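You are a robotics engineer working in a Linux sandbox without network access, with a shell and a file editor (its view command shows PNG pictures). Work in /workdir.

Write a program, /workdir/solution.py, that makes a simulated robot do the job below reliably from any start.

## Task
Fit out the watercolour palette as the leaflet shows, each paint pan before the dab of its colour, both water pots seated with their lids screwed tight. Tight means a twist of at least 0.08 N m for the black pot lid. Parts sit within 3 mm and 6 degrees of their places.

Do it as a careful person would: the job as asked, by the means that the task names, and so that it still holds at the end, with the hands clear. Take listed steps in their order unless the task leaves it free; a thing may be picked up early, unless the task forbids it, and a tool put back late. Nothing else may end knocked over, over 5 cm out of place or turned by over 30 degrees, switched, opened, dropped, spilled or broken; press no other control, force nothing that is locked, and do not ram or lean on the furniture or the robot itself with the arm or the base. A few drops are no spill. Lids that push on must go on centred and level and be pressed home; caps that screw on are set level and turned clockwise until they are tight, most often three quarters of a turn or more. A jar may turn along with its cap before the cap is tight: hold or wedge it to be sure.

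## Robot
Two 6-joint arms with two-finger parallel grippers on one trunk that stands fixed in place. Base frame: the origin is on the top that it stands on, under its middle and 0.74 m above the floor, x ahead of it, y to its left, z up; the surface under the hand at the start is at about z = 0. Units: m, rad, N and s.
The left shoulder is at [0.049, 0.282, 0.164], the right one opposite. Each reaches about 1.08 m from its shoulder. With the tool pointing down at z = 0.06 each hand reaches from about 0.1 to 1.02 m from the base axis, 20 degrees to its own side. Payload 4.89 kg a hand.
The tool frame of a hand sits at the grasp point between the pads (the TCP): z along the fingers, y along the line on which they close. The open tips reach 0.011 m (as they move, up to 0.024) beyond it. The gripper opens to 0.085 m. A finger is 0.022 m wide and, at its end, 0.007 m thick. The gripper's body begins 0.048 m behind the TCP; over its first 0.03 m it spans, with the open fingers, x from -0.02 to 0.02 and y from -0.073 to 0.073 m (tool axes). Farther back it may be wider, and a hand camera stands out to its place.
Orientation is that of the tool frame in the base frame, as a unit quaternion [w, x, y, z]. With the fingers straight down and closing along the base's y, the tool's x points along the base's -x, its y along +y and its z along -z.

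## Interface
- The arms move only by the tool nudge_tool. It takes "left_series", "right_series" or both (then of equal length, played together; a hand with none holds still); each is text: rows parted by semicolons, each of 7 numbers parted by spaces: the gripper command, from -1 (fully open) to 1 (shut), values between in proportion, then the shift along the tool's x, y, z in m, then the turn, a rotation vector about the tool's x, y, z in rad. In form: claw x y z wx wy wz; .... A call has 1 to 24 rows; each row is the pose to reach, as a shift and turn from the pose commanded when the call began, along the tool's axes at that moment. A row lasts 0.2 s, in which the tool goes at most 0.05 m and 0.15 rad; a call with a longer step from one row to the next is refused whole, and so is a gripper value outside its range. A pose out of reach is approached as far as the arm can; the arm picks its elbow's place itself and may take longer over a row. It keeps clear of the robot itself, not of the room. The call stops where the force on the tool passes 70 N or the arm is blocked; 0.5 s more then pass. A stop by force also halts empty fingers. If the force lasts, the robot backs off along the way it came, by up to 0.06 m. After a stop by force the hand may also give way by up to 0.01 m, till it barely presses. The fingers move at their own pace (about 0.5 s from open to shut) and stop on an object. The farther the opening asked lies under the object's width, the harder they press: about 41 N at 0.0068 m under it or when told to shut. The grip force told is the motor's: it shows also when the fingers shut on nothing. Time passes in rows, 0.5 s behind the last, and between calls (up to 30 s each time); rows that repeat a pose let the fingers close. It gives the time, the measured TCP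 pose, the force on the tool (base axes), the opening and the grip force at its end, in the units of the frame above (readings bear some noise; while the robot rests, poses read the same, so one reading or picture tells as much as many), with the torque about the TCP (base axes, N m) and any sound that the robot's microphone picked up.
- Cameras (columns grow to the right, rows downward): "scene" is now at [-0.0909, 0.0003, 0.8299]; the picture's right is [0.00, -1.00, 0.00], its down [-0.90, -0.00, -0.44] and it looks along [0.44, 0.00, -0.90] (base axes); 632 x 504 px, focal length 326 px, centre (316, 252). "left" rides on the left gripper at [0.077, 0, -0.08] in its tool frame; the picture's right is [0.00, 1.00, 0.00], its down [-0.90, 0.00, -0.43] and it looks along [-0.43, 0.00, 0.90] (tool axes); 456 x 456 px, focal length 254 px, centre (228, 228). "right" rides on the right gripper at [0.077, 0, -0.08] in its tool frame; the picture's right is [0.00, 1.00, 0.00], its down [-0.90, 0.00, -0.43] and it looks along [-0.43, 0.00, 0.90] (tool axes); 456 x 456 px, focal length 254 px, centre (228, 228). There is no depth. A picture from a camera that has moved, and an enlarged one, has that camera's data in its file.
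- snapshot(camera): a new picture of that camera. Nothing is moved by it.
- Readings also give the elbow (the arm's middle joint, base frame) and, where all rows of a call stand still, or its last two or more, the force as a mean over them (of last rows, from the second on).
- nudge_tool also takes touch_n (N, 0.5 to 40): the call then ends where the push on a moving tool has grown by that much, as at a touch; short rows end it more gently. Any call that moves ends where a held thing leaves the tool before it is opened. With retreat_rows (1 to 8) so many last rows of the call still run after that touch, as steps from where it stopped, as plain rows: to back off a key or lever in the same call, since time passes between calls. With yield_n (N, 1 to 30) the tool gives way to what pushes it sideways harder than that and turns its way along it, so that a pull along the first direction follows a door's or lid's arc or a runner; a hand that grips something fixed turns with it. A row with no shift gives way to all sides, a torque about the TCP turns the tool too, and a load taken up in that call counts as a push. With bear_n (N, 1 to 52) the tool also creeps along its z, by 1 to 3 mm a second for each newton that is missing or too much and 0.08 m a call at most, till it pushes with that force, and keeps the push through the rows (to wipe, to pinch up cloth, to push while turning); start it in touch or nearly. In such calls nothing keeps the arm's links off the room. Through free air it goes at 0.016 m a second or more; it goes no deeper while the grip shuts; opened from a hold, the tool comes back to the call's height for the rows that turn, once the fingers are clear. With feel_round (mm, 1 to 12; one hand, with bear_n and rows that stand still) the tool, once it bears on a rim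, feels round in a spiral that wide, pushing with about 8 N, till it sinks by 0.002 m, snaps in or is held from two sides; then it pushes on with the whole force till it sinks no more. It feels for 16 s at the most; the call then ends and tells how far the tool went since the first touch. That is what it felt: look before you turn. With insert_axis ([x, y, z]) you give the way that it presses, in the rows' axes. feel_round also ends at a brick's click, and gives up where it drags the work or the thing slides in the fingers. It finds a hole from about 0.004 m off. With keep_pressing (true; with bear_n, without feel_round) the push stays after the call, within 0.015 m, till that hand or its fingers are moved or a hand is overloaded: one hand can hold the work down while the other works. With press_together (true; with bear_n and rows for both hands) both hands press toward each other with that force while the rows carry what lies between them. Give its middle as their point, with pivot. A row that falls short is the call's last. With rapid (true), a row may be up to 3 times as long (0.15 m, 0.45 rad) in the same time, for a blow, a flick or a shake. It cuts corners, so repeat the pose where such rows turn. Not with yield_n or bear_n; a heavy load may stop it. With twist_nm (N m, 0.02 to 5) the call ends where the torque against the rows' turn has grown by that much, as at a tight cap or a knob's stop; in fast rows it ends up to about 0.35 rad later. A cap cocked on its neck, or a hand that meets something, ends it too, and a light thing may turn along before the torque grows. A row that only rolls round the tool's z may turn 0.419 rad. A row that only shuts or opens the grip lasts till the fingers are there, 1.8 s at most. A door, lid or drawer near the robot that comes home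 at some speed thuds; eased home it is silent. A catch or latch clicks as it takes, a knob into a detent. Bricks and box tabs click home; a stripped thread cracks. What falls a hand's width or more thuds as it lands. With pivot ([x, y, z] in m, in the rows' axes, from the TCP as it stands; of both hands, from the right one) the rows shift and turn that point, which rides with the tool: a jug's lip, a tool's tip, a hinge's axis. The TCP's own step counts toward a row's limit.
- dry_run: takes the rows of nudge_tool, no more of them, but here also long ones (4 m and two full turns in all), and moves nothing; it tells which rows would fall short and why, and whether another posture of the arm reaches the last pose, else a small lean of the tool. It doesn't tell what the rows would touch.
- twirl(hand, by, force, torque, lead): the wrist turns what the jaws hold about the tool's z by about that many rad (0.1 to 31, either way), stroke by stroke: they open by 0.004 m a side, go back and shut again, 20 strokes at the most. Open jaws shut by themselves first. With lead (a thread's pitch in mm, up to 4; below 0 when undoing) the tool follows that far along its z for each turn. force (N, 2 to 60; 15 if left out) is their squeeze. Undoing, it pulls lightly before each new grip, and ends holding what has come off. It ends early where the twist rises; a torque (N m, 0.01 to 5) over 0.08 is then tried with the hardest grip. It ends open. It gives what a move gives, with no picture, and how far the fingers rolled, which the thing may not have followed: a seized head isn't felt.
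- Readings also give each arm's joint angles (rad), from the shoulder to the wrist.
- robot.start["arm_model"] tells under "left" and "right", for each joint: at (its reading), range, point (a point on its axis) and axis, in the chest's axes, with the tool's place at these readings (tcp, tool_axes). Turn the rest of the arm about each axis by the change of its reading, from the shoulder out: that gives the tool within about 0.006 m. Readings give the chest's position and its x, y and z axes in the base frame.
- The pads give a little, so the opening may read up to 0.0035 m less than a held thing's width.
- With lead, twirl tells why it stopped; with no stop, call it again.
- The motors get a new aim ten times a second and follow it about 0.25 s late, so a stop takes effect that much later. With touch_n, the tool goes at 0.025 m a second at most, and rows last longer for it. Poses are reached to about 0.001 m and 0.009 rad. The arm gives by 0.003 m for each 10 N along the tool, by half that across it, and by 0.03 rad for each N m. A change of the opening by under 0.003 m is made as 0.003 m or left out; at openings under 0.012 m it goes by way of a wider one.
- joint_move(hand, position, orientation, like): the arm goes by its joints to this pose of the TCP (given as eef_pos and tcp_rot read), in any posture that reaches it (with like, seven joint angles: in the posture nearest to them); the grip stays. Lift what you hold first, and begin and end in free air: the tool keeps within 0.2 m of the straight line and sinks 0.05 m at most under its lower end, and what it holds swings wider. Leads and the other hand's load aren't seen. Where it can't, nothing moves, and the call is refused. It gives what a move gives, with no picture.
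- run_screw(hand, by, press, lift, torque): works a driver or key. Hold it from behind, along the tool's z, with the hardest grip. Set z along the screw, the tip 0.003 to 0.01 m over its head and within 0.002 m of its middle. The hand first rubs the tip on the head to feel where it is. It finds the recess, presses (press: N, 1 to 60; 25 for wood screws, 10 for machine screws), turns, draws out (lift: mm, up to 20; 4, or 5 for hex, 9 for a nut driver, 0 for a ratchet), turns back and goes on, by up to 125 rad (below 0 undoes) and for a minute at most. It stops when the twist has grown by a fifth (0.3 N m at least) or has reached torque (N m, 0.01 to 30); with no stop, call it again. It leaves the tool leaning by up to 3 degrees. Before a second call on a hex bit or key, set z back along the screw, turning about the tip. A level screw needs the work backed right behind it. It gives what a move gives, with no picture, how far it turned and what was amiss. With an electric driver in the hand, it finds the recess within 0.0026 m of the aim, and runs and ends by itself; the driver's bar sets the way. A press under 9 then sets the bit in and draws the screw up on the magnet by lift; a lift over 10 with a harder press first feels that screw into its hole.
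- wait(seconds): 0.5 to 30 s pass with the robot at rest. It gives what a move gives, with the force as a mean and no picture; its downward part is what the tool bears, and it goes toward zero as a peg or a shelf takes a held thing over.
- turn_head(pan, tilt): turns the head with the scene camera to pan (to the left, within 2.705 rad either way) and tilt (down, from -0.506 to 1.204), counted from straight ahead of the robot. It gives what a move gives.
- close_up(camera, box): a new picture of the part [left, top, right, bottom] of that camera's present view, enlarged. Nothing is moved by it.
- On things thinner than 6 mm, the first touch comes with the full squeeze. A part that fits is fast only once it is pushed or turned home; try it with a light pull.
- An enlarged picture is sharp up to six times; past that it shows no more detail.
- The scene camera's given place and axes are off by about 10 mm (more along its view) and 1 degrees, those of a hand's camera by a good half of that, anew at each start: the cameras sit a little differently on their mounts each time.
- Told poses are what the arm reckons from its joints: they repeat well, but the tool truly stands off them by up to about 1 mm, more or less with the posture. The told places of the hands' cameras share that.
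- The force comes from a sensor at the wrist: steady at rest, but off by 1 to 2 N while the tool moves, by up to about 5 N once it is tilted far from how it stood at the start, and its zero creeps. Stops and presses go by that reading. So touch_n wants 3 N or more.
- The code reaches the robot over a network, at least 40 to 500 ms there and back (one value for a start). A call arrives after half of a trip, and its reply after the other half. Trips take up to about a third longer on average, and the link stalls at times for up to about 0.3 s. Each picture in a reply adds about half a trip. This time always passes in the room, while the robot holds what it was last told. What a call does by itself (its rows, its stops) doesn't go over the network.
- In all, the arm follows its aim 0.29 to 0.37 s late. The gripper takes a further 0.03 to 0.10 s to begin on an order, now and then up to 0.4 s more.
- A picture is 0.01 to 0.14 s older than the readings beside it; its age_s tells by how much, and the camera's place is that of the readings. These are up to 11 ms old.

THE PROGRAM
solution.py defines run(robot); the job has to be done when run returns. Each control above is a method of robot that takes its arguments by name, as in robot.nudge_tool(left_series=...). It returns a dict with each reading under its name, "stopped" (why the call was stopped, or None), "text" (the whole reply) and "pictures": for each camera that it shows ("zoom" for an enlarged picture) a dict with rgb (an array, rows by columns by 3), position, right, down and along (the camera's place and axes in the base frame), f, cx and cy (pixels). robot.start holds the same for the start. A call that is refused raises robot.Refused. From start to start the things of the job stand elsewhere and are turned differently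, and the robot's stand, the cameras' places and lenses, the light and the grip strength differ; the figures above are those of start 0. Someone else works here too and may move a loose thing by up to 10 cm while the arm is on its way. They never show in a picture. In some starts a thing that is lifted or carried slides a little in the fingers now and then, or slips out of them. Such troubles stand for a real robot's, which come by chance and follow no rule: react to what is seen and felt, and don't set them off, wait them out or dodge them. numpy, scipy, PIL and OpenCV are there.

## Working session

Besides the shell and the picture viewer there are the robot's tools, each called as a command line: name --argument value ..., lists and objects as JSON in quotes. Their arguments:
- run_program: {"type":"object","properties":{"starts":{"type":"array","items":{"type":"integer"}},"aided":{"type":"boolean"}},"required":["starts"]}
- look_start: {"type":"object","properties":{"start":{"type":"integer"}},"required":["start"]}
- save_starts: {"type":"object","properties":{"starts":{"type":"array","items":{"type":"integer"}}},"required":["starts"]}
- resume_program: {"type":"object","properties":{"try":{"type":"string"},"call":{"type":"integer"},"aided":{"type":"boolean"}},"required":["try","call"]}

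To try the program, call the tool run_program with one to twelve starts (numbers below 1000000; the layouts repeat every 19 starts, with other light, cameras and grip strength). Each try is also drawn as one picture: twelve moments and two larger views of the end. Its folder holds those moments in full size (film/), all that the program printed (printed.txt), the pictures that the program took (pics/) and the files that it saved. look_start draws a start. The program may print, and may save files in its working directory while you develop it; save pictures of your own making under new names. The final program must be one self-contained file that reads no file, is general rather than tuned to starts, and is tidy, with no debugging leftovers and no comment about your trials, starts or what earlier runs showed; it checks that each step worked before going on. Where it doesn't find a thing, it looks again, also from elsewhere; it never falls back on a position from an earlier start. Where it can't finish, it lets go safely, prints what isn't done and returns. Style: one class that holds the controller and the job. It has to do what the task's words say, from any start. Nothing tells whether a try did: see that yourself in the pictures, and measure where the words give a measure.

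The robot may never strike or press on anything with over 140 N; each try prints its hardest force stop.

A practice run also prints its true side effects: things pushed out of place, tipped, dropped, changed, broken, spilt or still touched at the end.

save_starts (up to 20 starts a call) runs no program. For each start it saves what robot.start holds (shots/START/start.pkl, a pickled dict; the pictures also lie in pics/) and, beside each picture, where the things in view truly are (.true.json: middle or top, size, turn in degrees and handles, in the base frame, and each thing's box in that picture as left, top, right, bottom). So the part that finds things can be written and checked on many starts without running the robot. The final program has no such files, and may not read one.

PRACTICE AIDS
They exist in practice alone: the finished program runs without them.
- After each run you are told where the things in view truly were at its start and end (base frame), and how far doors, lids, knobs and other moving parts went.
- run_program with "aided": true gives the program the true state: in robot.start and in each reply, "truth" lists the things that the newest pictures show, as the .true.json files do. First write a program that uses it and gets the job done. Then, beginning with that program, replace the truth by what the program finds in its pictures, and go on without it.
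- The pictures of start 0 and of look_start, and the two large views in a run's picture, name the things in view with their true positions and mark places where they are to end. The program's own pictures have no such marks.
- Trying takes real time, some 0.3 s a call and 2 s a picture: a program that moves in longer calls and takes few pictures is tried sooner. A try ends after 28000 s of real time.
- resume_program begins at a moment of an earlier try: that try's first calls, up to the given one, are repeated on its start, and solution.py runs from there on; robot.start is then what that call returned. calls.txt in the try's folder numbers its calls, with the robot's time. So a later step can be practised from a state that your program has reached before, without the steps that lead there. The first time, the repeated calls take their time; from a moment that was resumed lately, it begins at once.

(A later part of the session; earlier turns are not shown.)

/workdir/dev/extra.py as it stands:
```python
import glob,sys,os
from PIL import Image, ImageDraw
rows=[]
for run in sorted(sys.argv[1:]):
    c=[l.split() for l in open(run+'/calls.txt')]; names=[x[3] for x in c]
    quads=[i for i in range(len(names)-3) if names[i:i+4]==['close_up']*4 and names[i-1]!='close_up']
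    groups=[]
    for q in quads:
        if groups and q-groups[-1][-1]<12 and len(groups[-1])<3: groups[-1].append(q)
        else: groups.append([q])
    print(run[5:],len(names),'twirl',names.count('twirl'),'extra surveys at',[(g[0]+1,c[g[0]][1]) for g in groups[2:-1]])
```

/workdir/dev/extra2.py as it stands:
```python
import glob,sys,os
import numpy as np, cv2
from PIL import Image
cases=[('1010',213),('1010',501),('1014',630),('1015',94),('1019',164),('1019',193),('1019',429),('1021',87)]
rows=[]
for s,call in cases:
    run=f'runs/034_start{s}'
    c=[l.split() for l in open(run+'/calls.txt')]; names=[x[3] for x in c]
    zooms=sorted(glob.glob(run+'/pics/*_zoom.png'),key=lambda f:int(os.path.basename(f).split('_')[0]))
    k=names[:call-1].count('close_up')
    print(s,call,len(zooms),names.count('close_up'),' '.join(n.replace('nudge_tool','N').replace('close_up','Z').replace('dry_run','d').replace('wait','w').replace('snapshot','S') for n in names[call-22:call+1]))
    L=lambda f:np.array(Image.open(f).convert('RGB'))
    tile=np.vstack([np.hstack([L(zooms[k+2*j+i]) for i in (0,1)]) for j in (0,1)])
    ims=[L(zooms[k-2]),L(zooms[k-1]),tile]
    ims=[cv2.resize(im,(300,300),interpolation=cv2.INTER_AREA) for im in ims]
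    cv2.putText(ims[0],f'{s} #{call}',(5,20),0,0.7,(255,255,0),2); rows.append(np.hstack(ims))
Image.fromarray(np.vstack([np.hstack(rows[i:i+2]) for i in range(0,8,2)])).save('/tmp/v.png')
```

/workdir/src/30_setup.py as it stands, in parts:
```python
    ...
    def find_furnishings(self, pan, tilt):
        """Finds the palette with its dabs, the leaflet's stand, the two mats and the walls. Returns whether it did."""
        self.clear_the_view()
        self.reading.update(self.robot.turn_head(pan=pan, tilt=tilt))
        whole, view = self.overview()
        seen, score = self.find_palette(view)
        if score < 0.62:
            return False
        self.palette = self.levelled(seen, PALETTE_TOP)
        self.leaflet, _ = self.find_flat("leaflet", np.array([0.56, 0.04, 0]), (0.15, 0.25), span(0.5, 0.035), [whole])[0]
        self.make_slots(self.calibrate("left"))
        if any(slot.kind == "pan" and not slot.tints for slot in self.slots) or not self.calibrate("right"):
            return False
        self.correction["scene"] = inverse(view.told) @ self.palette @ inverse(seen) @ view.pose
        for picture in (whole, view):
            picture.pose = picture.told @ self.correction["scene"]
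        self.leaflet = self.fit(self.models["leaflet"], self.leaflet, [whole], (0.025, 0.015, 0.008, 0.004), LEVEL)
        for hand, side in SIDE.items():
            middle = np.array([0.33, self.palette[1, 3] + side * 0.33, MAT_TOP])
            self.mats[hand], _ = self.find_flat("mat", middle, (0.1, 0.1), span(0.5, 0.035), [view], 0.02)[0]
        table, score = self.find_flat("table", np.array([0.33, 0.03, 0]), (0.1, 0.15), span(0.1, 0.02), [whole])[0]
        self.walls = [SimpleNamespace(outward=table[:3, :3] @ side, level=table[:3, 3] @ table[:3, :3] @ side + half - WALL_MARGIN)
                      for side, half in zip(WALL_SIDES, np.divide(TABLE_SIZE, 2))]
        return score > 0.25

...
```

run_program --starts '[1022,1023,1024,1025,1026,1027,1028,1029,1030,1034,1035,1038]'

```text
start 1022: the program ran to its end; ended at 1413 s after 897 calls; force stops 0; side effects: none; picture: runs/036_start1022/film.png
truly, at the start (base frame, m): studio palette middle [0.289, 0.113, 0.018], turned -8.0 degrees; yellow paint pan middle [0.377, 0.453, 0.017], turned -36.0 degrees; orange paint pan middle [0.307, 0.413, 0.017], turned -76.0 degrees; red paint pan middle [0.181, 0.466, 0.017], turned -6.0 degrees; pink paint pan middle [0.459, 0.516, 0.015], turned -118.0 degrees; purple paint pan middle [0.326, 0.515, 0.017], turned 43.0 degrees; blue paint pan middle [0.268, 0.467, 0.017], turned 8.0 degrees; teal paint pan middle [0.176, 0.415, 0.017], turned -42.0 degrees; green paint pan middle [0.161, 0.287, 0.017], turned 52.0 degrees; beige paint pan middle [0.461, 0.412, 0.014], turned 79.0 degrees; brown paint pan middle [0.257, 0.388, 0.017], turned -139.0 degrees; grey paint pan middle [0.395, 0.304, 0.017], turned -4.0 degrees; black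 paint pan middle [0.226, 0.309, 0.017], turned -74.0 degrees; square water pot middle [0.343, -0.17, 0.028], turned 26.0 degrees; white mixing dish middle [0.362, -0.315, 0.018], turned -92.0 degrees; square water pot middle [0.413, -0.203, 0.028], turned -39.0 degrees
truly, at the end (base frame, m): studio palette middle [0.289, 0.112, 0.018], turned -9.0 degrees; yellow paint pan middle [0.173, 0.202, 0.023], turned -9.0 degrees; orange paint pan middle [0.205, 0.197, 0.023], turned 171.0 degrees; red paint pan middle [0.238, 0.192, 0.023], turned -9.0 degrees; pink paint pan middle [0.271, 0.187, 0.023], turned 172.0 degrees; purple paint pan middle [0.304, 0.182, 0.023], turned -9.0 degrees; blue paint pan middle [0.336, 0.177, 0.023], turned -9.0 degrees; teal paint pan middle [0.164, 0.143, 0.023], turned -9.0 degrees; green paint pan middle [0.197, 0.138, 0.023], turned -9.0 degrees; beige paint pan middle [0.229, 0.133, 0.023], turned -9.0 degrees; brown paint pan middle [0.262, 0.128, 0.023], turned -9.0 degrees; grey paint pan middle [0.295, 0.123, 0.023], turned -9.0 degrees; black paint pan middle [0.327, 0.118, 0.023], turned -9.0 degrees; square water pot middle [0.411, 0.168, 0.03], turned 80.0 degrees; white mixing dish middle [0.321, 0.034, 0.024], turned -77.0 degrees; square water pot middle [0.4, 0.098, 0.03], turned -10.0 degrees
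The palette is fitted out.

start 1023: the program ran to its end; ended at 917 s after 700 calls; force stops 0; side effects: none; picture: runs/036_start1023/film.png
truly, at the start (base frame, m): studio palette middle [0.301, 0.087, 0.018], turned -90.0 degrees; yellow paint pan middle [0.426, 0.462, 0.017], turned 176.0 degrees; orange paint pan middle [0.491, 0.272, 0.017], turned -22.0 degrees; red paint pan middle [0.469, 0.483, 0.017], turned 171.0 degrees; pink paint pan middle [0.396, 0.325, 0.017], turned -49.0 degrees; purple paint pan middle [0.245, 0.311, 0.017], turned -129.0 degrees; blue paint pan middle [0.284, 0.387, 0.017], turned 174.0 degrees; teal paint pan middle [0.302, 0.468, 0.017], turned -180.0 degrees; green paint pan middle [0.488, 0.386, 0.017], turned 0.0 degrees; beige paint pan middle [0.411, 0.529, 0.016], turned -155.0 degrees; brown paint pan middle [0.234, 0.417, 0.017], turned 57.0 degrees; grey paint pan middle [0.218, 0.266, 0.017], turned 109.0 degrees; black paint pan middle [0.293, 0.541, 0.008], turned -91.0 degrees; square water pot middle [0.42, -0.266, 0.028], turned -61.0 degrees; white mixing dish middle [0.294, -0.362, 0.018], turned 165.0 degrees; square water pot middle [0.138, -0.284, 0.025], turned 141.0 degrees
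truly, at the end (base frame, m): studio palette middle [0.301, 0.087, 0.018], turned -90.0 degrees; yellow paint pan middle [0.371, 0.215, 0.023], turned 90.0 degrees; orange paint pan middle [0.371, 0.182, 0.023], turned -89.0 degrees; red paint pan middle [0.372, 0.149, 0.023], turned 90.0 degrees; pink paint pan middle [0.372, 0.116, 0.023], turned -90.0 degrees; purple paint pan middle [0.373, 0.083, 0.023], turned -90.0 degrees; blue paint pan middle [0.373, 0.05, 0.023], turned 90.0 degrees; teal paint pan middle [0.311, 0.215, 0.023], turned 91.0 degrees; green paint pan middle [0.311, 0.181, 0.023], turned -89.0 degrees; beige paint pan middle [0.312, 0.148, 0.023], turned 90.0 degrees; brown paint pan middle [0.312, 0.115, 0.023], turned 90.0 degrees; grey paint pan middle [0.312, 0.083, 0.023], turned 90.0 degrees; black paint pan middle [0.313, 0.05, 0.023], turned 90.0 degrees; square water pot middle [0.375, -0.025, 0.03], turned -91.0 degrees; white mixing dish middle [0.23, -0.024, 0.024], turned -139.0 degrees; square water pot middle [0.306, -0.025, 0.03], turned 90.0 degrees
The palette is fitted out.

start 1024: the program ran to its end; ended at 1132 s after 706 calls; force stops 0; side effects: none; picture: runs/036_start1024/film.png
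truly, at the start (base frame, m): studio palette middle [0.325, 0.005, 0.018], turned -2.0 degrees; yellow paint pan middle [0.388, 0.244, 0.017], turned -98.0 degrees; orange paint pan middle [0.325, 0.194, 0.017], turned -151.0 degrees; red paint pan middle [0.278, 0.441, 0.011], turned 68.0 degrees; pink paint pan middle [0.214, 0.42, 0.017], turned -89.0 degrees; purple paint pan middle [0.441, 0.413, 0.015], turned 129.0 degrees; blue paint pan middle [0.243, 0.245, 0.017], turned -175.0 degrees; teal paint pan middle [0.268, 0.342, 0.017], turned -77.0 degrees; green paint pan middle [0.203, 0.176, 0.017], turned 179.0 degrees; beige paint pan middle [0.395, 0.322, 0.017], turned 114.0 degrees; brown paint pan middle [0.331, 0.265, 0.017], turned 54.0 degrees; grey paint pan middle [0.491, 0.41, 0.015], turned -14.0 degrees; black paint pan middle [0.243, 0.168, 0.017], turned -163.0 degrees; square water pot middle [0.431, -0.364, 0.028], turned 6.0 degrees; white mixing dish middle [0.438, -0.439, 0.018], turned 25.0 degrees; square water pot middle [0.376, -0.32, 0.028], turned -14.0 degrees
truly, at the end (base frame, m): studio palette middle [0.325, 0.005, 0.018], turned -2.0 degrees; yellow paint pan middle [0.199, 0.082, 0.023], turned 178.0 degrees; orange paint pan middle [0.232, 0.08, 0.023], turned 178.0 degrees; red paint pan middle [0.265, 0.079, 0.023], turned -2.0 degrees; pink paint pan middle [0.298, 0.078, 0.023], turned 178.0 degrees; purple paint pan middle [0.331, 0.077, 0.023], turned -2.0 degrees; blue paint pan middle [0.364, 0.075, 0.023], turned 178.0 degrees; teal paint pan middle [0.197, 0.022, 0.023], turned -2.0 degrees; green paint pan middle [0.23, 0.02, 0.023], turned 178.0 degrees; beige paint pan middle [0.263, 0.019, 0.023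], turned 178.0 degrees; brown paint pan middle [0.296, 0.018, 0.023], turned -2.0 degrees; grey paint pan middle [0.329, 0.017, 0.023], turned -2.0 degrees; black paint pan middle [0.362, 0.015, 0.023], turned 178.0 degrees; square water pot middle [0.437, 0.005, 0.03], turned -3.0 degrees; white mixing dish middle [0.366, -0.068, 0.024], turned 83.0 degrees; square water pot middle [0.439, 0.075, 0.03], turned -3.0 degrees
The palette is fitted out.

start 1025: the program ran to its end; ended at 826 s after 645 calls; force stops 0; side effects: none; picture: runs/036_start1025/film.png
truly, at the start (base frame, m): studio palette middle [0.25, 0.066, 0.018], turned -170.0 degrees; yellow paint pan middle [0.373, 0.451, 0.017], turned -1.0 degrees; orange paint pan middle [0.212, 0.26, 0.013], turned -62.0 degrees; red paint pan middle [0.479, 0.53, 0.017], turned -121.0 degrees; pink paint pan middle [0.368, 0.371, 0.017], turned -66.0 degrees; green paint pan middle [0.476, 0.369, 0.017], turned 136.0 degrees; beige paint pan middle [0.491, 0.427, 0.017], turned 40.0 degrees; black paint pan middle [0.485, 0.307, 0.017], turned -72.0 degrees; square water pot middle [0.426, -0.257, 0.028], turned 52.0 degrees; white mixing dish middle [0.471, -0.322, 0.018], turned 67.0 degrees; square water pot middle [0.284, -0.178, 0.028], turned -9.0 degrees; white mixing dish middle [0.332, -0.337, 0.018], turned 19.0 degrees; red watercolour brush middle [0.206, -0.296, 0.023], turned -70.0 degrees; blue watercolour brush middle [0.258, -0.293, 0.023], turned -70.0 degrees; black pot lid middle [0.328, -0.228, 0.016], turned 91.0 degrees; black pot lid middle [0.222, -0.191, 0.016], turned 116.0 degrees
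truly, at the end (base frame, m): studio palette middle [0.25, 0.065, 0.018], turned -170.0 degrees; yellow paint pan middle [0.388, 0.016, 0.023], turned 10.0 degrees; orange paint pan middle [0.356, 0.01, 0.023], turned 10.0 degrees; red paint pan middle [0.323, 0.004, 0.023], turned -170.0 degrees; pink paint pan middle [0.291, -0.001, 0.023], turned 10.0 degrees; purple paint pan middle [0.258, -0.007, 0.023], turned 10.0 degrees; blue paint pan middle [0.225, -0.013, 0.023], turned 10.0 degrees; teal paint pan middle [0.378, 0.075, 0.023], turned 10.0 degrees; green paint pan middle [0.346, 0.069, 0.023], turned -170.0 degrees; beige paint pan middle [0.313, 0.063, 0.023], turned 10.0 degrees; brown paint pan middle [0.28, 0.058, 0.023], turned 10.0 degrees; grey paint pan middle [0.248, 0.052, 0.023], turned -170.0 degrees; black paint pan middle [0.215, 0.046, 0.023], turned 10.0 degrees; square water pot middle [0.14, 0.042, 0.03], turned -171.0 degrees; white mixing dish middle [0.129, 0.117, 0.024], turned 138.0 degrees; square water pot middle [0.152, -0.027, 0.03], turned 99.0 degrees
The palette is fitted out.

start 1026: the program ran to its end; ended at 1126 s after 715 calls; force stops 0; side effects: none; picture: runs/036_start1026/film.png
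truly, at the start (base frame, m): studio palette middle [0.296, -0.021, 0.018], turned -174.0 degrees; yellow paint pan middle [0.353, 0.374, 0.017], turned -118.0 degrees; orange paint pan middle [0.455, 0.185, 0.017], turned 30.0 degrees; red paint pan middle [0.281, 0.209, 0.017], turned 8.0 degrees; pink paint pan middle [0.425, 0.276, 0.017], turned 28.0 degrees; purple paint pan middle [0.246, 0.387, 0.017], turned -178.0 degrees; blue paint pan middle [0.331, 0.221, 0.017], turned 43.0 degrees; teal paint pan middle [0.391, 0.204, 0.017], turned -132.0 degrees; green paint pan middle [0.194, 0.221, 0.017], turned -22.0 degrees; beige paint pan middle [0.513, 0.404, 0.011], turned 23.0 degrees; brown paint pan middle [0.357, 0.424, 0.017], turned -111.0 degrees; grey paint pan middle [0.199, 0.316, 0.017], turned -105.0 degrees; square water pot middle [0.474, -0.238, 0.028], turned -103.0 degrees; white mixing dish middle [0.49, -0.45, 0.018], turned -117.0 degrees; square water pot middle [0.473, -0.311, 0.028], turned 56.0 degrees; white mixing dish middle [0.365, -0.453, 0.018], turned -170.0 degrees
truly, at the end (base frame, m): studio palette middle [0.296, -0.023, 0.018], turned -174.0 degrees; yellow paint pan middle [0.431, -0.082, 0.023], turned -175.0 degrees; orange paint pan middle [0.398, -0.085, 0.023], turned 6.0 degrees; red paint pan middle [0.365, -0.088, 0.023], turned 6.0 degrees; pink paint pan middle [0.332, -0.092, 0.023], turned 5.0 degrees; purple paint pan middle [0.299, -0.095, 0.023], turned 6.0 degrees; blue paint pan middle [0.266, -0.098, 0.023], turned 6.0 degrees; teal paint pan middle [0.424, -0.023, 0.023], turned -174.0 degrees; green paint pan middle [0.392, -0.026, 0.023], turned 6.0 degrees; beige paint pan middle [0.359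, -0.029, 0.023], turned -174.0 degrees; brown paint pan middle [0.326, -0.032, 0.023], turned -175.0 degrees; grey paint pan middle [0.293, -0.035, 0.023], turned 6.0 degrees; black paint pan middle [0.261, -0.038, 0.023], turned -175.0 degrees; square water pot middle [0.192, -0.107, 0.03], turned -85.0 degrees; white mixing dish middle [0.18, 0.039, 0.024], turned -48.0 degrees; square water pot middle [0.185, -0.038, 0.03], turned -176.0 degrees
The palette is fitted out.

start 1027: the program ran to its end; ended at 1011 s after 722 calls; force stops 0; side effects: none; picture: runs/036_start1027/film.png
truly, at the start (base frame, m): studio palette middle [0.318, -0.015, 0.018], turned -90.0 degrees; yellow paint pan middle [0.49, 0.411, 0.017], turned -97.0 degrees; orange paint pan middle [0.406, 0.144, 0.011], turned 149.0 degrees; pink paint pan middle [0.449, 0.358, 0.017], turned 175.0 degrees; purple paint pan middle [0.355, 0.357, 0.017], turned -120.0 degrees; blue paint pan middle [0.435, 0.229, 0.017], turned -177.0 degrees; teal paint pan middle [0.209, 0.167, 0.017], turned 57.0 degrees; green paint pan middle [0.395, 0.273, 0.017], turned -101.0 degrees; beige paint pan middle [0.31, 0.422, 0.017], turned -161.0 degrees; brown paint pan middle [0.427, 0.435, 0.012], turned 91.0 degrees; grey paint pan middle [0.276, 0.166, 0.017], turned -100.0 degrees; black paint pan middle [0.269, 0.229, 0.017], turned 166.0 degrees; square water pot middle [0.416, -0.236, 0.028], turned -73.0 degrees; white mixing dish middle [0.498, -0.399, 0.015], turned -71.0 degrees; square water pot middle [0.455, -0.314, 0.028], turned -18.0 degrees; white mixing dish middle [0.358, -0.463, 0.017], turned -133.0 degrees
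truly, at the end (base frame, m): studio palette middle [0.317, -0.015, 0.018], turned -90.0 degrees; yellow paint pan middle [0.389, 0.113, 0.023], turned 90.0 degrees; orange paint pan middle [0.389, 0.08, 0.023], turned 90.0 degrees; red paint pan middle [0.389, 0.047, 0.023], turned 90.0 degrees; pink paint pan middle [0.389, 0.014, 0.023], turned 90.0 degrees; purple paint pan middle [0.389, -0.019, 0.023], turned 90.0 degrees; blue paint pan middle [0.389, -0.052, 0.023], turned 90.0 degrees; teal paint pan middle [0.329, 0.113, 0.023], turned 90.0 degrees; green paint pan middle [0.329, 0.08, 0.023], turned 90.0 degrees; beige paint pan middle [0.329, 0.047, 0.023], turned 90.0 degrees; brown paint pan middle [0.329, 0.014, 0.023], turned -90.0 degrees; grey paint pan middle [0.329, -0.019, 0.023], turned -90.0 degrees; black paint pan middle [0.329, -0.052, 0.023], turned 90.0 degrees; square water pot middle [0.391, -0.127, 0.03], turned -91.0 degrees; white mixing dish middle [0.246, -0.124, 0.024], turned -14.0 degrees; square water pot middle [0.321, -0.127, 0.03], turned -1.0 degrees
The palette is fitted out.

start 1028: the program ran to its end; ended at 1035 s after 718 calls; force stops 0; side effects: none; picture: runs/036_start1028/film.png
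truly, at the start (base frame, m): studio palette middle [0.366, -0.023, 0.018], turned -94.0 degrees; yellow paint pan middle [0.459, 0.407, 0.017], turned 44.0 degrees; orange paint pan middle [0.439, 0.212, 0.017], turned -79.0 degrees; red paint pan middle [0.373, 0.434, 0.013], turned 120.0 degrees; pink paint pan middle [0.491, 0.23, 0.017], turned -141.0 degrees; purple paint pan middle [0.355, 0.344, 0.017], turned 163.0 degrees; blue paint pan middle [0.286, 0.274, 0.017], turned -116.0 degrees; teal paint pan middle [0.512, 0.383, 0.014], turned -49.0 degrees; green paint pan middle [0.303, 0.373, 0.017], turned -22.0 degrees; beige paint pan middle [0.492, 0.312, 0.017], turned -34.0 degrees; brown paint pan middle [0.206, 0.321, 0.017], turned 149.0 degrees; grey paint pan middle [0.254, 0.142, 0.011], turned -35.0 degrees; black paint pan middle [0.226, 0.266, 0.017], turned 23.0 degrees; square water pot middle [0.407, -0.223, 0.028], turned 92.0 degrees; white mixing dish middle [0.452, -0.465, 0.017], turned -20.0 degrees; square water pot middle [0.414, -0.387, 0.028], turned -65.0 degrees
truly, at the end (base frame, m): studio palette middle [0.366, -0.023, 0.018], turned -94.0 degrees; yellow paint pan middle [0.447, 0.1, 0.023], turned -94.0 degrees; orange paint pan middle [0.444, 0.067, 0.023], turned -94.0 degrees; red paint pan middle [0.442, 0.034, 0.023], turned -94.0 degrees; pink paint pan middle [0.44, 0.001, 0.023], turned 86.0 degrees; purple paint pan middle [0.437, -0.032, 0.023], turned 86.0 degrees; blue paint pan middle [0.435, -0.065, 0.023], turned 86.0 degrees; teal paint pan middle [0.386, 0.104, 0.023], turned -94.0 degrees; green paint pan middle [0.385, 0.071, 0.023], turned -94.0 degrees; beige paint pan middle [0.382, 0.038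, 0.023], turned -94.0 degrees; brown paint pan middle [0.38, 0.005, 0.023], turned 86.0 degrees; grey paint pan middle [0.378, -0.028, 0.023], turned -94.0 degrees; black paint pan middle [0.376, -0.061, 0.023], turned -94.0 degrees; square water pot middle [0.432, -0.14, 0.03], turned 85.0 degrees; white mixing dish middle [0.286, -0.127, 0.024], turned 114.0 degrees; square water pot middle [0.362, -0.135, 0.03], turned -95.0 degrees
The palette is fitted out.

start 1029: the program ran to its end; ended at 1320 s after 1021 calls; force stops 0; side effects: none; picture: runs/036_start1029/film.png
truly, at the start (base frame, m): studio palette middle [0.358, 0.022, 0.018], turned -179.0 degrees; yellow paint pan middle [0.449, 0.433, 0.014], turned -19.0 degrees; orange paint pan middle [0.327, 0.222, 0.017], turned 39.0 degrees; red paint pan middle [0.192, 0.223, 0.012], turned 5.0 degrees; pink paint pan middle [0.321, 0.366, 0.017], turned 146.0 degrees; purple paint pan middle [0.407, 0.363, 0.017], turned 93.0 degrees; blue paint pan middle [0.344, 0.438, 0.011], turned -84.0 degrees; teal paint pan middle [0.517, 0.306, 0.011], turned -9.0 degrees; beige paint pan middle [0.331, 0.281, 0.017], turned 48.0 degrees; brown paint pan middle [0.357, 0.168, 0.017], turned -128.0 degrees; grey paint pan middle [0.472, 0.367, 0.017], turned -90.0 degrees; black paint pan middle [0.251, 0.269, 0.017], turned 83.0 degrees; square water pot middle [0.428, -0.236, 0.028], turned -80.0 degrees; white mixing dish middle [0.488, -0.421, 0.015], turned -100.0 degrees; square water pot middle [0.367, -0.313, 0.028], turned 75.0 degrees; white mixing dish middle [0.356, -0.459, 0.016], turned 68.0 degrees
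truly, at the end (base frame, m): studio palette middle [0.358, 0.025, 0.018], turned -178.0 degrees; yellow paint pan middle [0.488, -0.043, 0.023], turned 2.0 degrees; orange paint pan middle [0.455, -0.044, 0.023], turned 2.0 degrees; red paint pan middle [0.422, -0.045, 0.023], turned 2.0 degrees; pink paint pan middle [0.389, -0.046, 0.023], turned -178.0 degrees; purple paint pan middle [0.356, -0.047, 0.023], turned 2.0 degrees; blue paint pan middle [0.323, -0.048, 0.023], turned -178.0 degrees; teal paint pan middle [0.486, 0.018, 0.023], turned 2.0 degrees; green paint pan middle [0.453, 0.016, 0.023], turned 2.0 degrees; beige paint pan middle [0.42, 0.015, 0.023], turned 2.0 degrees; brown paint pan middle [0.387, 0.014, 0.023], turned -178.0 degrees; grey paint pan middle [0.354, 0.013, 0.023], turned -178.0 degrees; black paint pan middle [0.321, 0.012, 0.023], turned -178.0 degrees; square water pot middle [0.248, -0.052, 0.03], turned -89.0 degrees; white mixing dish middle [0.311, 0.096, 0.024], turned -42.0 degrees; square water pot middle [0.246, 0.017, 0.03], turned -179.0 degrees
The palette is fitted out.

start 1030: the program ran to its end; ended at 934 s after 663 calls; force stops 0; side effects: none; picture: runs/036_start1030/film.png
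truly, at the start (base frame, m): studio palette middle [0.326, -0.018, 0.018], turned -89.0 degrees; yellow paint pan middle [0.311, 0.194, 0.017], turned -81.0 degrees; orange paint pan middle [0.48, 0.382, 0.017], turned 134.0 degrees; red paint pan middle [0.214, 0.175, 0.017], turned 32.0 degrees; pink paint pan middle [0.379, 0.318, 0.017], turned -105.0 degrees; purple paint pan middle [0.298, 0.423, 0.017], turned -94.0 degrees; blue paint pan middle [0.449, 0.284, 0.017], turned 91.0 degrees; teal paint pan middle [0.315, 0.317, 0.017], turned 168.0 degrees; green paint pan middle [0.433, 0.166, 0.017], turned 81.0 degrees; beige paint pan middle [0.381, 0.268, 0.017], turned 106.0 degrees; brown paint pan middle [0.426, 0.356, 0.017], turned -18.0 degrees; black paint pan middle [0.37, 0.168, 0.017], turned -70.0 degrees; square water pot middle [0.294, -0.226, 0.028], turned -132.0 degrees; white mixing dish middle [0.505, -0.42, 0.018], turned 147.0 degrees; square water pot middle [0.488, -0.314, 0.028], turned -76.0 degrees; white mixing dish middle [0.356, -0.38, 0.018], turned -124.0 degrees
truly, at the end (base frame, m): studio palette middle [0.327, -0.018, 0.018], turned -89.0 degrees; yellow paint pan middle [0.397, 0.111, 0.023], turned -89.0 degrees; orange paint pan middle [0.397, 0.078, 0.023], turned 91.0 degrees; red paint pan middle [0.398, 0.045, 0.023], turned -89.0 degrees; pink paint pan middle [0.398, 0.012, 0.023], turned 91.0 degrees; purple paint pan middle [0.398, -0.021, 0.023], turned 91.0 degrees; blue paint pan middle [0.399, -0.054, 0.023], turned 91.0 degrees; teal paint pan middle [0.337, 0.11, 0.023], turned 91.0 degrees; green paint pan middle [0.337, 0.077, 0.023], turned 92.0 degrees; beige paint pan middle [0.338, 0.044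, 0.023], turned 91.0 degrees; brown paint pan middle [0.338, 0.011, 0.023], turned -89.0 degrees; grey paint pan middle [0.339, -0.022, 0.023], turned 91.0 degrees; black paint pan middle [0.339, -0.055, 0.023], turned -89.0 degrees; square water pot middle [0.403, -0.129, 0.03], turned -180.0 degrees; white mixing dish middle [0.257, -0.129, 0.024], turned -153.0 degrees; square water pot middle [0.333, -0.13, 0.03], turned -89.0 degrees
The palette is fitted out.

start 1034: the program ran to its end; ended at 1002 s after 754 calls; force stops 0; side effects: none; picture: runs/036_start1034/film.png
truly, at the start (base frame, m): studio palette middle [0.328, -0.011, 0.018], turned 176.0 degrees; yellow paint pan middle [0.322, 0.368, 0.017], turned -8.0 degrees; orange paint pan middle [0.417, 0.203, 0.017], turned 89.0 degrees; red paint pan middle [0.507, 0.311, 0.013], turned -32.0 degrees; pink paint pan middle [0.4, 0.425, 0.017], turned 141.0 degrees; purple paint pan middle [0.321, 0.422, 0.017], turned 101.0 degrees; blue paint pan middle [0.258, 0.41, 0.017], turned 110.0 degrees; teal paint pan middle [0.52, 0.269, 0.011], turned -32.0 degrees; green paint pan middle [0.19, 0.229, 0.014], turned 43.0 degrees; beige paint pan middle [0.295, 0.201, 0.017], turned 55.0 degrees; brown paint pan middle [0.207, 0.352, 0.017], turned 91.0 degrees; grey paint pan middle [0.392, 0.333, 0.017], turned -123.0 degrees; black paint pan middle [0.272, 0.254, 0.017], turned 93.0 degrees; square water pot middle [0.243, -0.193, 0.028], turned -100.0 degrees; white mixing dish middle [0.39, -0.185, 0.018], turned -180.0 degrees; square water pot middle [0.204, -0.399, 0.028], turned -77.0 degrees
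truly, at the end (base frame, m): studio palette middle [0.328, -0.011, 0.018], turned 176.0 degrees; yellow paint pan middle [0.452, -0.091, 0.023], turned -4.0 degrees; orange paint pan middle [0.419, -0.089, 0.023], turned 176.0 degrees; red paint pan middle [0.385, -0.087, 0.023], turned -3.0 degrees; pink paint pan middle [0.353, -0.084, 0.023], turned 176.0 degrees; purple paint pan middle [0.319, -0.082, 0.023], turned -4.0 degrees; blue paint pan middle [0.287, -0.08, 0.023], turned 176.0 degrees; teal paint pan middle [0.455, -0.032, 0.023], turned -4.0 degrees; green paint pan middle [0.422, -0.029, 0.023], turned 176.0 degrees; beige paint pan middle [0.389, -0.027, 0.023], turned -4.0 degrees; brown paint pan middle [0.356, -0.025, 0.023], turned -4.0 degrees; grey paint pan middle [0.323, -0.023, 0.023], turned 176.0 degrees; black paint pan middle [0.291, -0.02, 0.023], turned 176.0 degrees; square water pot middle [0.212, -0.078, 0.03], turned -94.0 degrees; white mixing dish middle [0.289, 0.064, 0.024], turned -161.0 degrees; square water pot middle [0.216, -0.008, 0.03], turned 176.0 degrees
The palette is fitted out.

start 1035: the program ran to its end; ended at 924 s after 725 calls; force stops 0; side effects: none; picture: runs/036_start1035/film.png
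truly, at the start (base frame, m): studio palette middle [0.32, -0.029, 0.018], turned 167.0 degrees; yellow paint pan middle [0.265, 0.275, 0.017], turned -174.0 degrees; orange paint pan middle [0.389, 0.306, 0.017], turned -13.0 degrees; red paint pan middle [0.436, 0.359, 0.017], turned 173.0 degrees; pink paint pan middle [0.232, 0.198, 0.017], turned 139.0 degrees; blue paint pan middle [0.194, 0.325, 0.014], turned 128.0 degrees; teal paint pan middle [0.366, 0.172, 0.017], turned -47.0 degrees; green paint pan middle [0.396, 0.431, 0.014], turned 164.0 degrees; beige paint pan middle [0.324, 0.303, 0.017], turned -106.0 degrees; brown paint pan middle [0.281, 0.41, 0.017], turned -159.0 degrees; grey paint pan middle [0.451, 0.148, 0.008], turned -87.0 degrees; black paint pan middle [0.295, 0.368, 0.017], turned 88.0 degrees; square water pot middle [0.427, -0.381, 0.028], turned 111.0 degrees; white mixing dish middle [0.317, -0.255, 0.018], turned -102.0 degrees; square water pot middle [0.206, -0.214, 0.028], turned 8.0 degrees; white mixing dish middle [0.35, -0.407, 0.018], turned -88.0 degrees
truly, at the end (base frame, m): studio palette middle [0.32, -0.029, 0.018], turned 167.0 degrees; yellow paint pan middle [0.43, -0.128, 0.023], turned 167.0 degrees; orange paint pan middle [0.397, -0.121, 0.023], turned -12.0 degrees; red paint pan middle [0.365, -0.113, 0.023], turned 167.0 degrees; pink paint pan middle [0.333, -0.106, 0.023], turned 167.0 degrees; purple paint pan middle [0.301, -0.099, 0.023], turned -13.0 degrees; blue paint pan middle [0.268, -0.092, 0.023], turned 167.0 degrees; teal paint pan middle [0.443, -0.069, 0.023], turned -12.0 degrees; green paint pan middle [0.411, -0.062, 0.023], turned 168.0 degrees; beige paint pan middle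 [0.378, -0.055, 0.023], turned 167.0 degrees; brown paint pan middle [0.346, -0.048, 0.023], turned -13.0 degrees; grey paint pan middle [0.314, -0.04, 0.023], turned -13.0 degrees; black paint pan middle [0.281, -0.033, 0.023], turned -13.0 degrees; square water pot middle [0.21, -0.009, 0.03], turned 166.0 degrees; white mixing dish middle [0.293, 0.051, 0.024], turned -83.0 degrees; square water pot middle [0.195, -0.077, 0.03], turned -13.0 degrees
The palette is fitted out.

start 1038: the program ran to its end; ended at 931 s after 733 calls; force stops 0; side effects: none; picture: runs/036_start1038/film.png
truly, at the start (base frame, m): studio palette middle [0.318, -0.015, 0.018], turned -90.0 degrees; yellow paint pan middle [0.387, 0.297, 0.017], turned 73.0 degrees; orange paint pan middle [0.467, 0.166, 0.017], turned -31.0 degrees; red paint pan middle [0.207, 0.259, 0.017], turned -83.0 degrees; pink paint pan middle [0.237, 0.165, 0.015], turned -159.0 degrees; purple paint pan middle [0.418, 0.432, 0.014], turned -34.0 degrees; blue paint pan middle [0.272, 0.439, 0.013], turned 158.0 degrees; teal paint pan middle [0.312, 0.307, 0.017], turned -151.0 degrees; green paint pan middle [0.283, 0.257, 0.017], turned 84.0 degrees; beige paint pan middle [0.453, 0.327, 0.017], turned -7.0 degrees; brown paint pan middle [0.36, 0.18, 0.017], turned -44.0 degrees; grey paint pan middle [0.311, 0.39, 0.017], turned 3.0 degrees; black paint pan middle [0.206, 0.437, 0.014], turned -3.0 degrees; square water pot middle [0.442, -0.35, 0.028], turned -47.0 degrees; white mixing dish middle [0.474, -0.431, 0.018], turned 12.0 degrees; square water pot middle [0.189, -0.204, 0.024], turned 103.0 degrees
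truly, at the end (base frame, m): studio palette middle [0.318, -0.015, 0.018], turned -90.0 degrees; yellow paint pan middle [0.389, 0.114, 0.023], turned -90.0 degrees; orange paint pan middle [0.39, 0.08, 0.023], turned -89.0 degrees; red paint pan middle [0.39, 0.047, 0.023], turned -90.0 degrees; pink paint pan middle [0.39, 0.014, 0.023], turned -90.0 degrees; purple paint pan middle [0.39, -0.019, 0.023], turned -90.0 degrees; blue paint pan middle [0.39, -0.052, 0.023], turned 90.0 degrees; teal paint pan middle [0.329, 0.113, 0.023], turned 90.0 degrees; green paint pan middle [0.33, 0.08, 0.023], turned 90.0 degrees; beige paint pan middle [0.33, 0.047, 0.023], turned -90.0 degrees; brown paint pan middle [0.33, 0.014, 0.023], turned -90.0 degrees; grey paint pan middle [0.33, -0.019, 0.023], turned -90.0 degrees; black paint pan middle [0.33, -0.052, 0.023], turned -90.0 degrees; square water pot middle [0.323, -0.127, 0.03], turned -1.0 degrees; white mixing dish middle [0.247, -0.126, 0.024], turned 68.0 degrees; square water pot middle [0.393, -0.127, 0.03], turned 89.0 degrees
The palette is fitted out.
```

```bash
cd /workdir; export OMP_NUM_THREADS=1 OPENBLAS_NUM_THREADS=1; cp solution.py keep/sol_c.py; mkdir -p keep/src_c; cp src/* keep/src_c/; timeout 570 python dev/chk2.py runs/036_*; python dev/extra.py runs/036_*
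```

```text
036_start1022 [0.88, 0.96, 0.97] pans 0.7/1 l0.2/1(z+0.2) l0.8/0(z+0.8) b1.2/0 b1.1/0 d1.2/0 d1.3/0 The palette is fitted out.
036_start1023 [0.97, 0.97, 0.96] pans 0.7/2 l0.4/1(z+0.4) l0.8/1(z+0.6) b0.8/0 b1.0/0 d1.3/0 d1.2/1 The palette is fitted out.
036_start1024 [0.98, 0.97, 0.93] pans 0.6/1 l0.6/1(z-0.5) l0.7/1(z+0.6) b1.1/0 b0.4/0 d1.2/0 d1.3/0 The palette is fitted out.
036_start1025 [0.89, 0.96, 0.98] pans 0.6/2 l0.3/1(z-0.1) l0.3/1(z+0.3) b0.6/0 b0.5/0 d1.3/0 d1.3/0 The palette is fitted out.
036_start1026 [0.88, 0.96, 0.97] pans 0.6/2 l0.1/1(z-0.1) l0.2/1(z+0.2) b0.7/0 b0.8/0 d1.3/1 d1.3/0 The palette is fitted out.
036_start1027 [0.96, 0.97, 0.97] pans 0.7/1 l0.7/1(z+0.6) l0.1/1(z-0.0) b0.6/1 b0.5/0 d1.5/0 d1.3/0 The palette is fitted out.
036_start1028 [0.96, 0.97, 0.98] pans 0.6/1 l0.4/1(z+0.4) l0.2/1(z-0.2) b1.3/0 b0.6/0 d1.5/0 d1.4/0 The palette is fitted out.
036_start1029 [0.89, 0.94, 0.98] pans 0.5/1 l0.2/1(z-0.0) l0.3/1(z+0.3) b0.8/0 b0.7/0 d1.2/0 d1.2/0 The palette is fitted out.
036_start1030 [0.94, 0.97, 0.97] pans 0.7/1 l0.2/1(z+0.2) l0.3/1(z-0.2) b0.6/0 b1.2/0 d1.6/1 d1.3/0 The palette is fitted out.
036_start1034 [0.88, 0.95, 0.97] pans 0.5/2 l0.2/1(z+0.0) l0.3/1(z+0.3) b0.9/0 b0.8/0 d1.4/1 d1.3/0 The palette is fitted out.
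036_start1035 [0.88, 0.95, 0.98] pans 0.5/1 l0.1/1(z-0.0) l0.2/1(z+0.2) b1.1/0 b0.6/0 d1.4/0 d1.3/0 The palette is fitted out.
036_start1038 [0.96, 0.98, 0.98] pans 0.6/1 l0.1/1(z+0.1) l0.2/1(z-0.1) b1.8/0 b0.8/1 d1.3/0 d1.3/0 The palette is fitted out.
036_start1022 897 twirl 0 extra surveys at [(98, '162.5'), (154, '238.3')]
036_start1023 700 twirl 0 extra surveys at []
036_start1024 706 twirl 0 extra surveys at [(316, '496.9')]
036_start1025 645 twirl 0 extra surveys at []
036_start1026 715 twirl 0 extra surveys at []
036_start1027 722 twirl 0 extra surveys at [(314, '436.4')]
036_start1028 718 twirl 0 extra surveys at [(276, '406.2')]
036_start1029 1021 twirl 0 extra surveys at [(94, '130.1'), (776, '958.1')]
036_start1030 663 twirl 0 extra surveys at []
036_start1034 754 twirl 0 extra surveys at []
036_start1035 725 twirl 0 extra surveys at []
036_start1038 733 twirl 0 extra surveys at [(211, '264.6'), (375, '450.6')]
```

View /tmp/v.png

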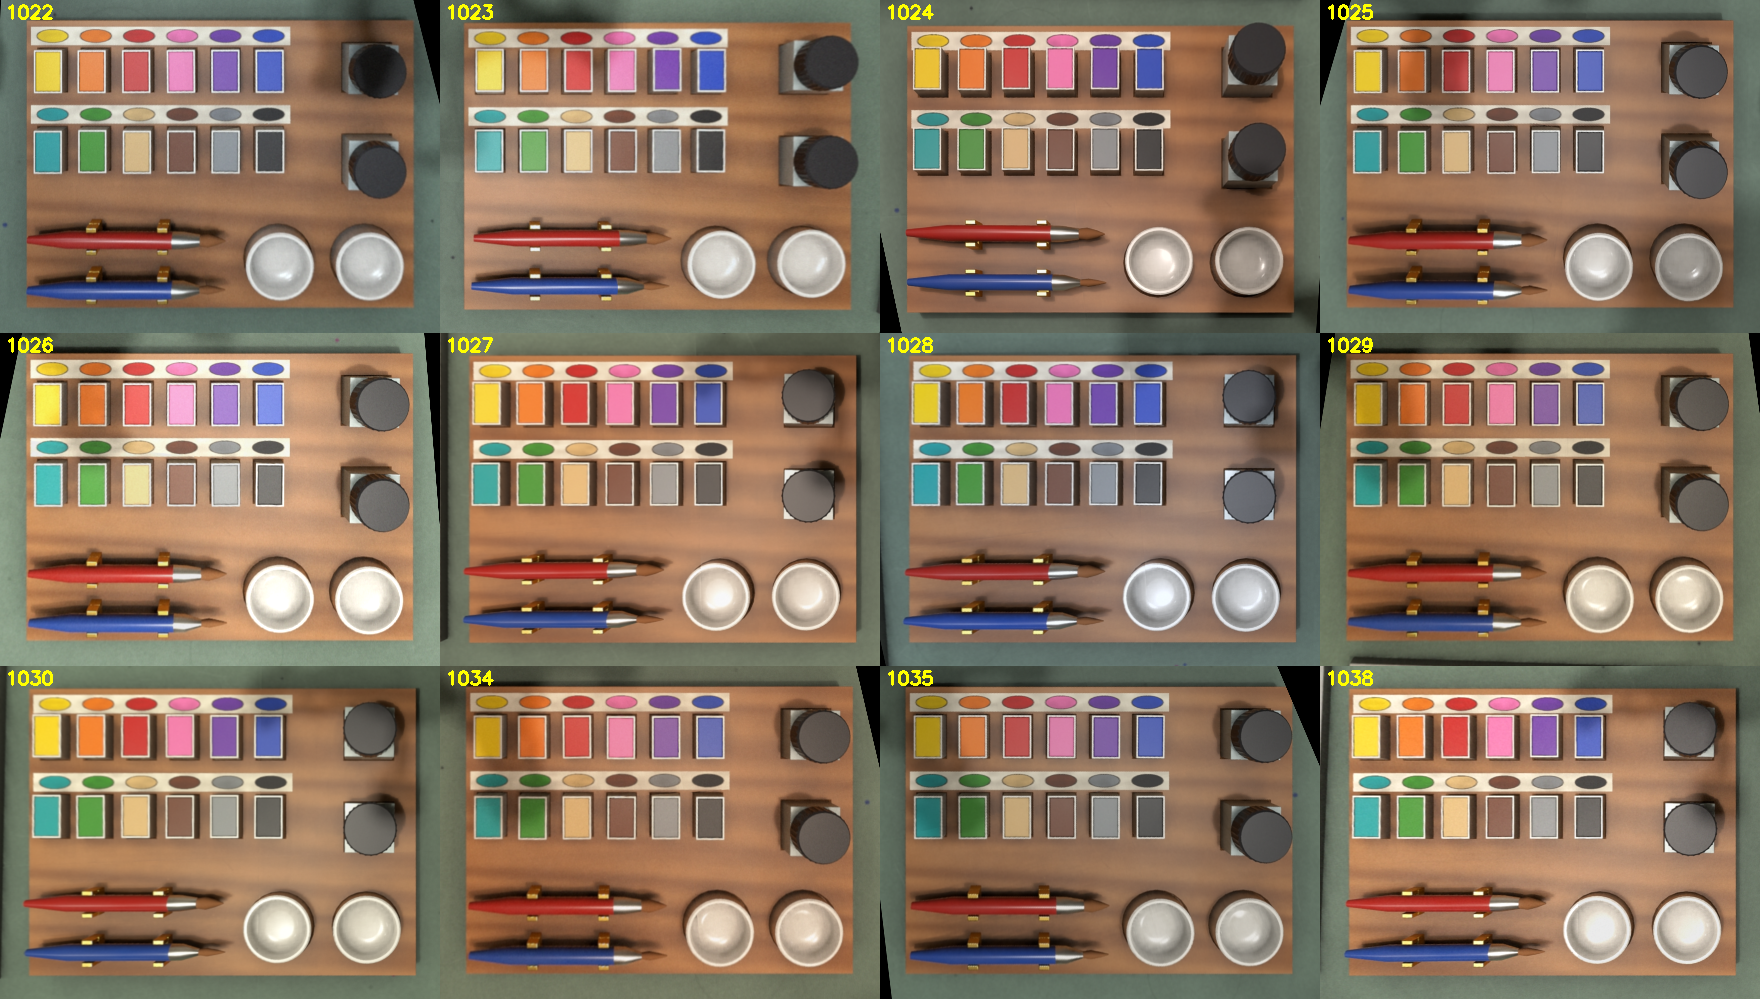

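```bash
cd /workdir; export OMP_NUM_THREADS=1 OPENBLAS_NUM_THREADS=1; sed -e "s/^cases=.*/cases=[('1022',98),('1022',154),('1024',316),('1027',314),('1028',276),('1029',94),('1029',776),('1038',211),('1038',375),('1038',375)]/" -e "s/034_/036_/" -e "s/range(0,8,2)/range(0,10,2)/" dev/extra2.py > dev/extra3.py; python dev/extra3.py; for s in 1029 1022; do awk '{print $4}' runs/036_start$s/calls.txt | sed 's/nudge_tool/N/;s/close_up/Z/;s/dry_run/d/;s/wait/w/;s/snapshot/S/;s/turn_head/H/' | tr -d '\n' | fold -w 100; echo; echo; done
```

```text
1022 98 145 145 Z Z d N w Z Z Z Z d N w Z d N N N w d N w Z Z
1022 154 145 145 w N N w w Z S d N w Z d N N N d N w d N w Z Z
1024 316 116 116 w Z S N w N N w N N w Z S d N w w Z d N w Z Z
1027 314 119 119 N w Z S N w N N w N N w Z S d N w Z d N w Z Z
1028 276 116 116 N w Z S N w N N w N N w Z S d N w Z d N w Z Z
1029 94 169 169 w w Z Z Z Z d N w w Z Z Z Z d N w Z d N w Z Z
1029 776 169 169 N N N d N w Z S N w N N w N N w Z S d N w Z Z
1038 211 129 129 N w N N w Z S d N w Z d N N N d N w d N w Z Z
1038 375 129 129 N w Z S N w N N w N N w Z S d N w Z d N w Z Z
1038 375 129 129 N w Z S N w N N w N N w Z S d N w Z d N w Z Z
NNHSZdNwwSdNwSdNwSdNwSdNdNwSdNwSdNwSdNwSdNwZZZZdNwZZZZdNwZZZZdNdNwZZZZdNwwZZZZdNwwZZZZdNwZdNwZZZZdNw
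ZZZZdNwZZZZdNwZdNNNdNwZSdNwZSNwNNwNNwZSdNwZdNNNdNwZSdNwZSNwNNwNNwZSdNwZdNNNdNwZSNwNNwNNwZSdNwwZdNNNd
NwZSNwNNwNNwZSdNwZdNNNdNwZNwNNNwZdNwZdNNNdNwZSNwNNwNNwZSdNwZdNNNdNwZSNwNNwwNwNNwZSdNwZdNNNdNwZSNwNNw
NNwwZSdNwZdNNNdNwZSNwNNwNwNNwwZSdNwZdNNNdNwZSdNwZSNwNNwNNwZSdNwZdNNNdNwZSdNwZSNwNNwNNwZSdNwZdNNNdNwZ
SdNwZSNwNNwNNwZSdNwZdNNNdNwZSdNwZSNwNNwNNwZSdNwZdNNNdNwZSdNwZSNwNNwwNNwZSdNwZdNNNdNwZSdNwZSNwNNwNNwZ
SdNwZdNNNdNwZSNwNNwNNwwZSdNwZdNNNdNwZNwNNNwZdNwZdNNNdNwZSNwNNwwNNwZSdNwZdNNNdNwZSNwNNwNwNNwZSdNwZdNN
NdNwZSdNwZSNwNNwNNwZSdNwZdNNNdNwZSNwNNwNNwZSdNwZdNNNdNwZSNwNNwNNwZSdNwZddNNwZdNNNdNwZSdNwZSNwNNwNNwZ
SdNwZdNNNdNwZSNwNNwNNwZSdNdNwZdNNNdNwZSNwNNwNNwZSdNwZdNNNdNwZSNwNNwNNwZSdNwZZZZdNwZZZZdNwZZZZdNwZdNN
NdNwZSNwNNwNNwZSdNdwNNNNNwNNNNNwNNNNNwNNNNNNNNNNNNNNdNwZdNNNdNwZSNwNNwNNwwZSdNdwNNNNNwNNNNNwNNNNNwNN
NNNNNNNNNNdNwZdNNNdNwZSNwNNNwZSdNwZdNNNdNwZSNwNNNwZSdNwZdNNNdNwZSNwNNwNNwZSdNwZdNNNdNwZSNwNNwNNwZSdN
wZZZZdNwZZZZdNwZZZZdN

NNHSZdNwSdNwSdNwwSdNwSdNdNwSdNwSdNwwSdNwSdNwZZZZdNwZZZZdNwZZZZdNdNwZZZZdNwZZZZdNwZZZZdNwZdNNNwdNwZZZ
ZdNwZZZZdNwZZZZdNwZdNNNdNwZSNwNNwNNwwZSdNwZdNNNdNwdNwZZZZdNwZZZZdNwZZZZdNwZdNNNdNwZSNwNNwNNwZSdNwZdN
NNdNwZNwNNNwZdNwZdNNNdNwZSNwNNwNNwZSdNwZdNNNdNwZSNwNNwNNwwZSdNwZdNNNdNwZSNwNNwNNwZSdNwZdNNNdNwZSNwNN
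wNNwZSdNwZdNNNdNwZSNwNNwNNwZSdNwZdddddddddddNdddNdNdNwZdNNNdNwZNwNNNwwZdNwZdNNNdNwZSNwNNwNNwZSdNwZdN
NNdNwZNwNNNwZdNwZdNNNdNwZSdNwZSNwNNwNNwZSdNwwZdNNNdNwZSNwNNwNNwZSdNwZdNNNdNwZSNwNNwNNwZSdNwZddNwZdNN
NdNwZNwNNNwZdNwZdNNNdNwZSNwNNwNNwZSdNwZdNNNdNwZSNwNNwNNwZSdNwZdNNNdNwZSNwNNwNNwZSdNwZdNdNwZdNNNdNwZS
NwNNwNNwZSdNwZdNNNdNwZSNwNNwNwNNwZSdNwZdNNNdNwZSNwNNwNNwZSdNdwNNNNNwNNNNNwNNNNNwNNNNNNNNNwNNNNNNNNNN
wNNNNNNNNNNdNwZdNNNdNwZSNwNNwNNwZSdNdwNNNNNNNNNNNwNNNNNwNNNNNwNNNNNNNNNwNNNNNNNNNNNdNwZdNNNdNwZSNwNN
NwZSdNwZdNNNdNwZSNwNNNwwZSdNwZdNNNdNwZSNwNNwNNwZSdNwZdNNNdNwZSNwNNwNNwZSdNdNwZZZZdNwZZZZdNwZZZZdN
```

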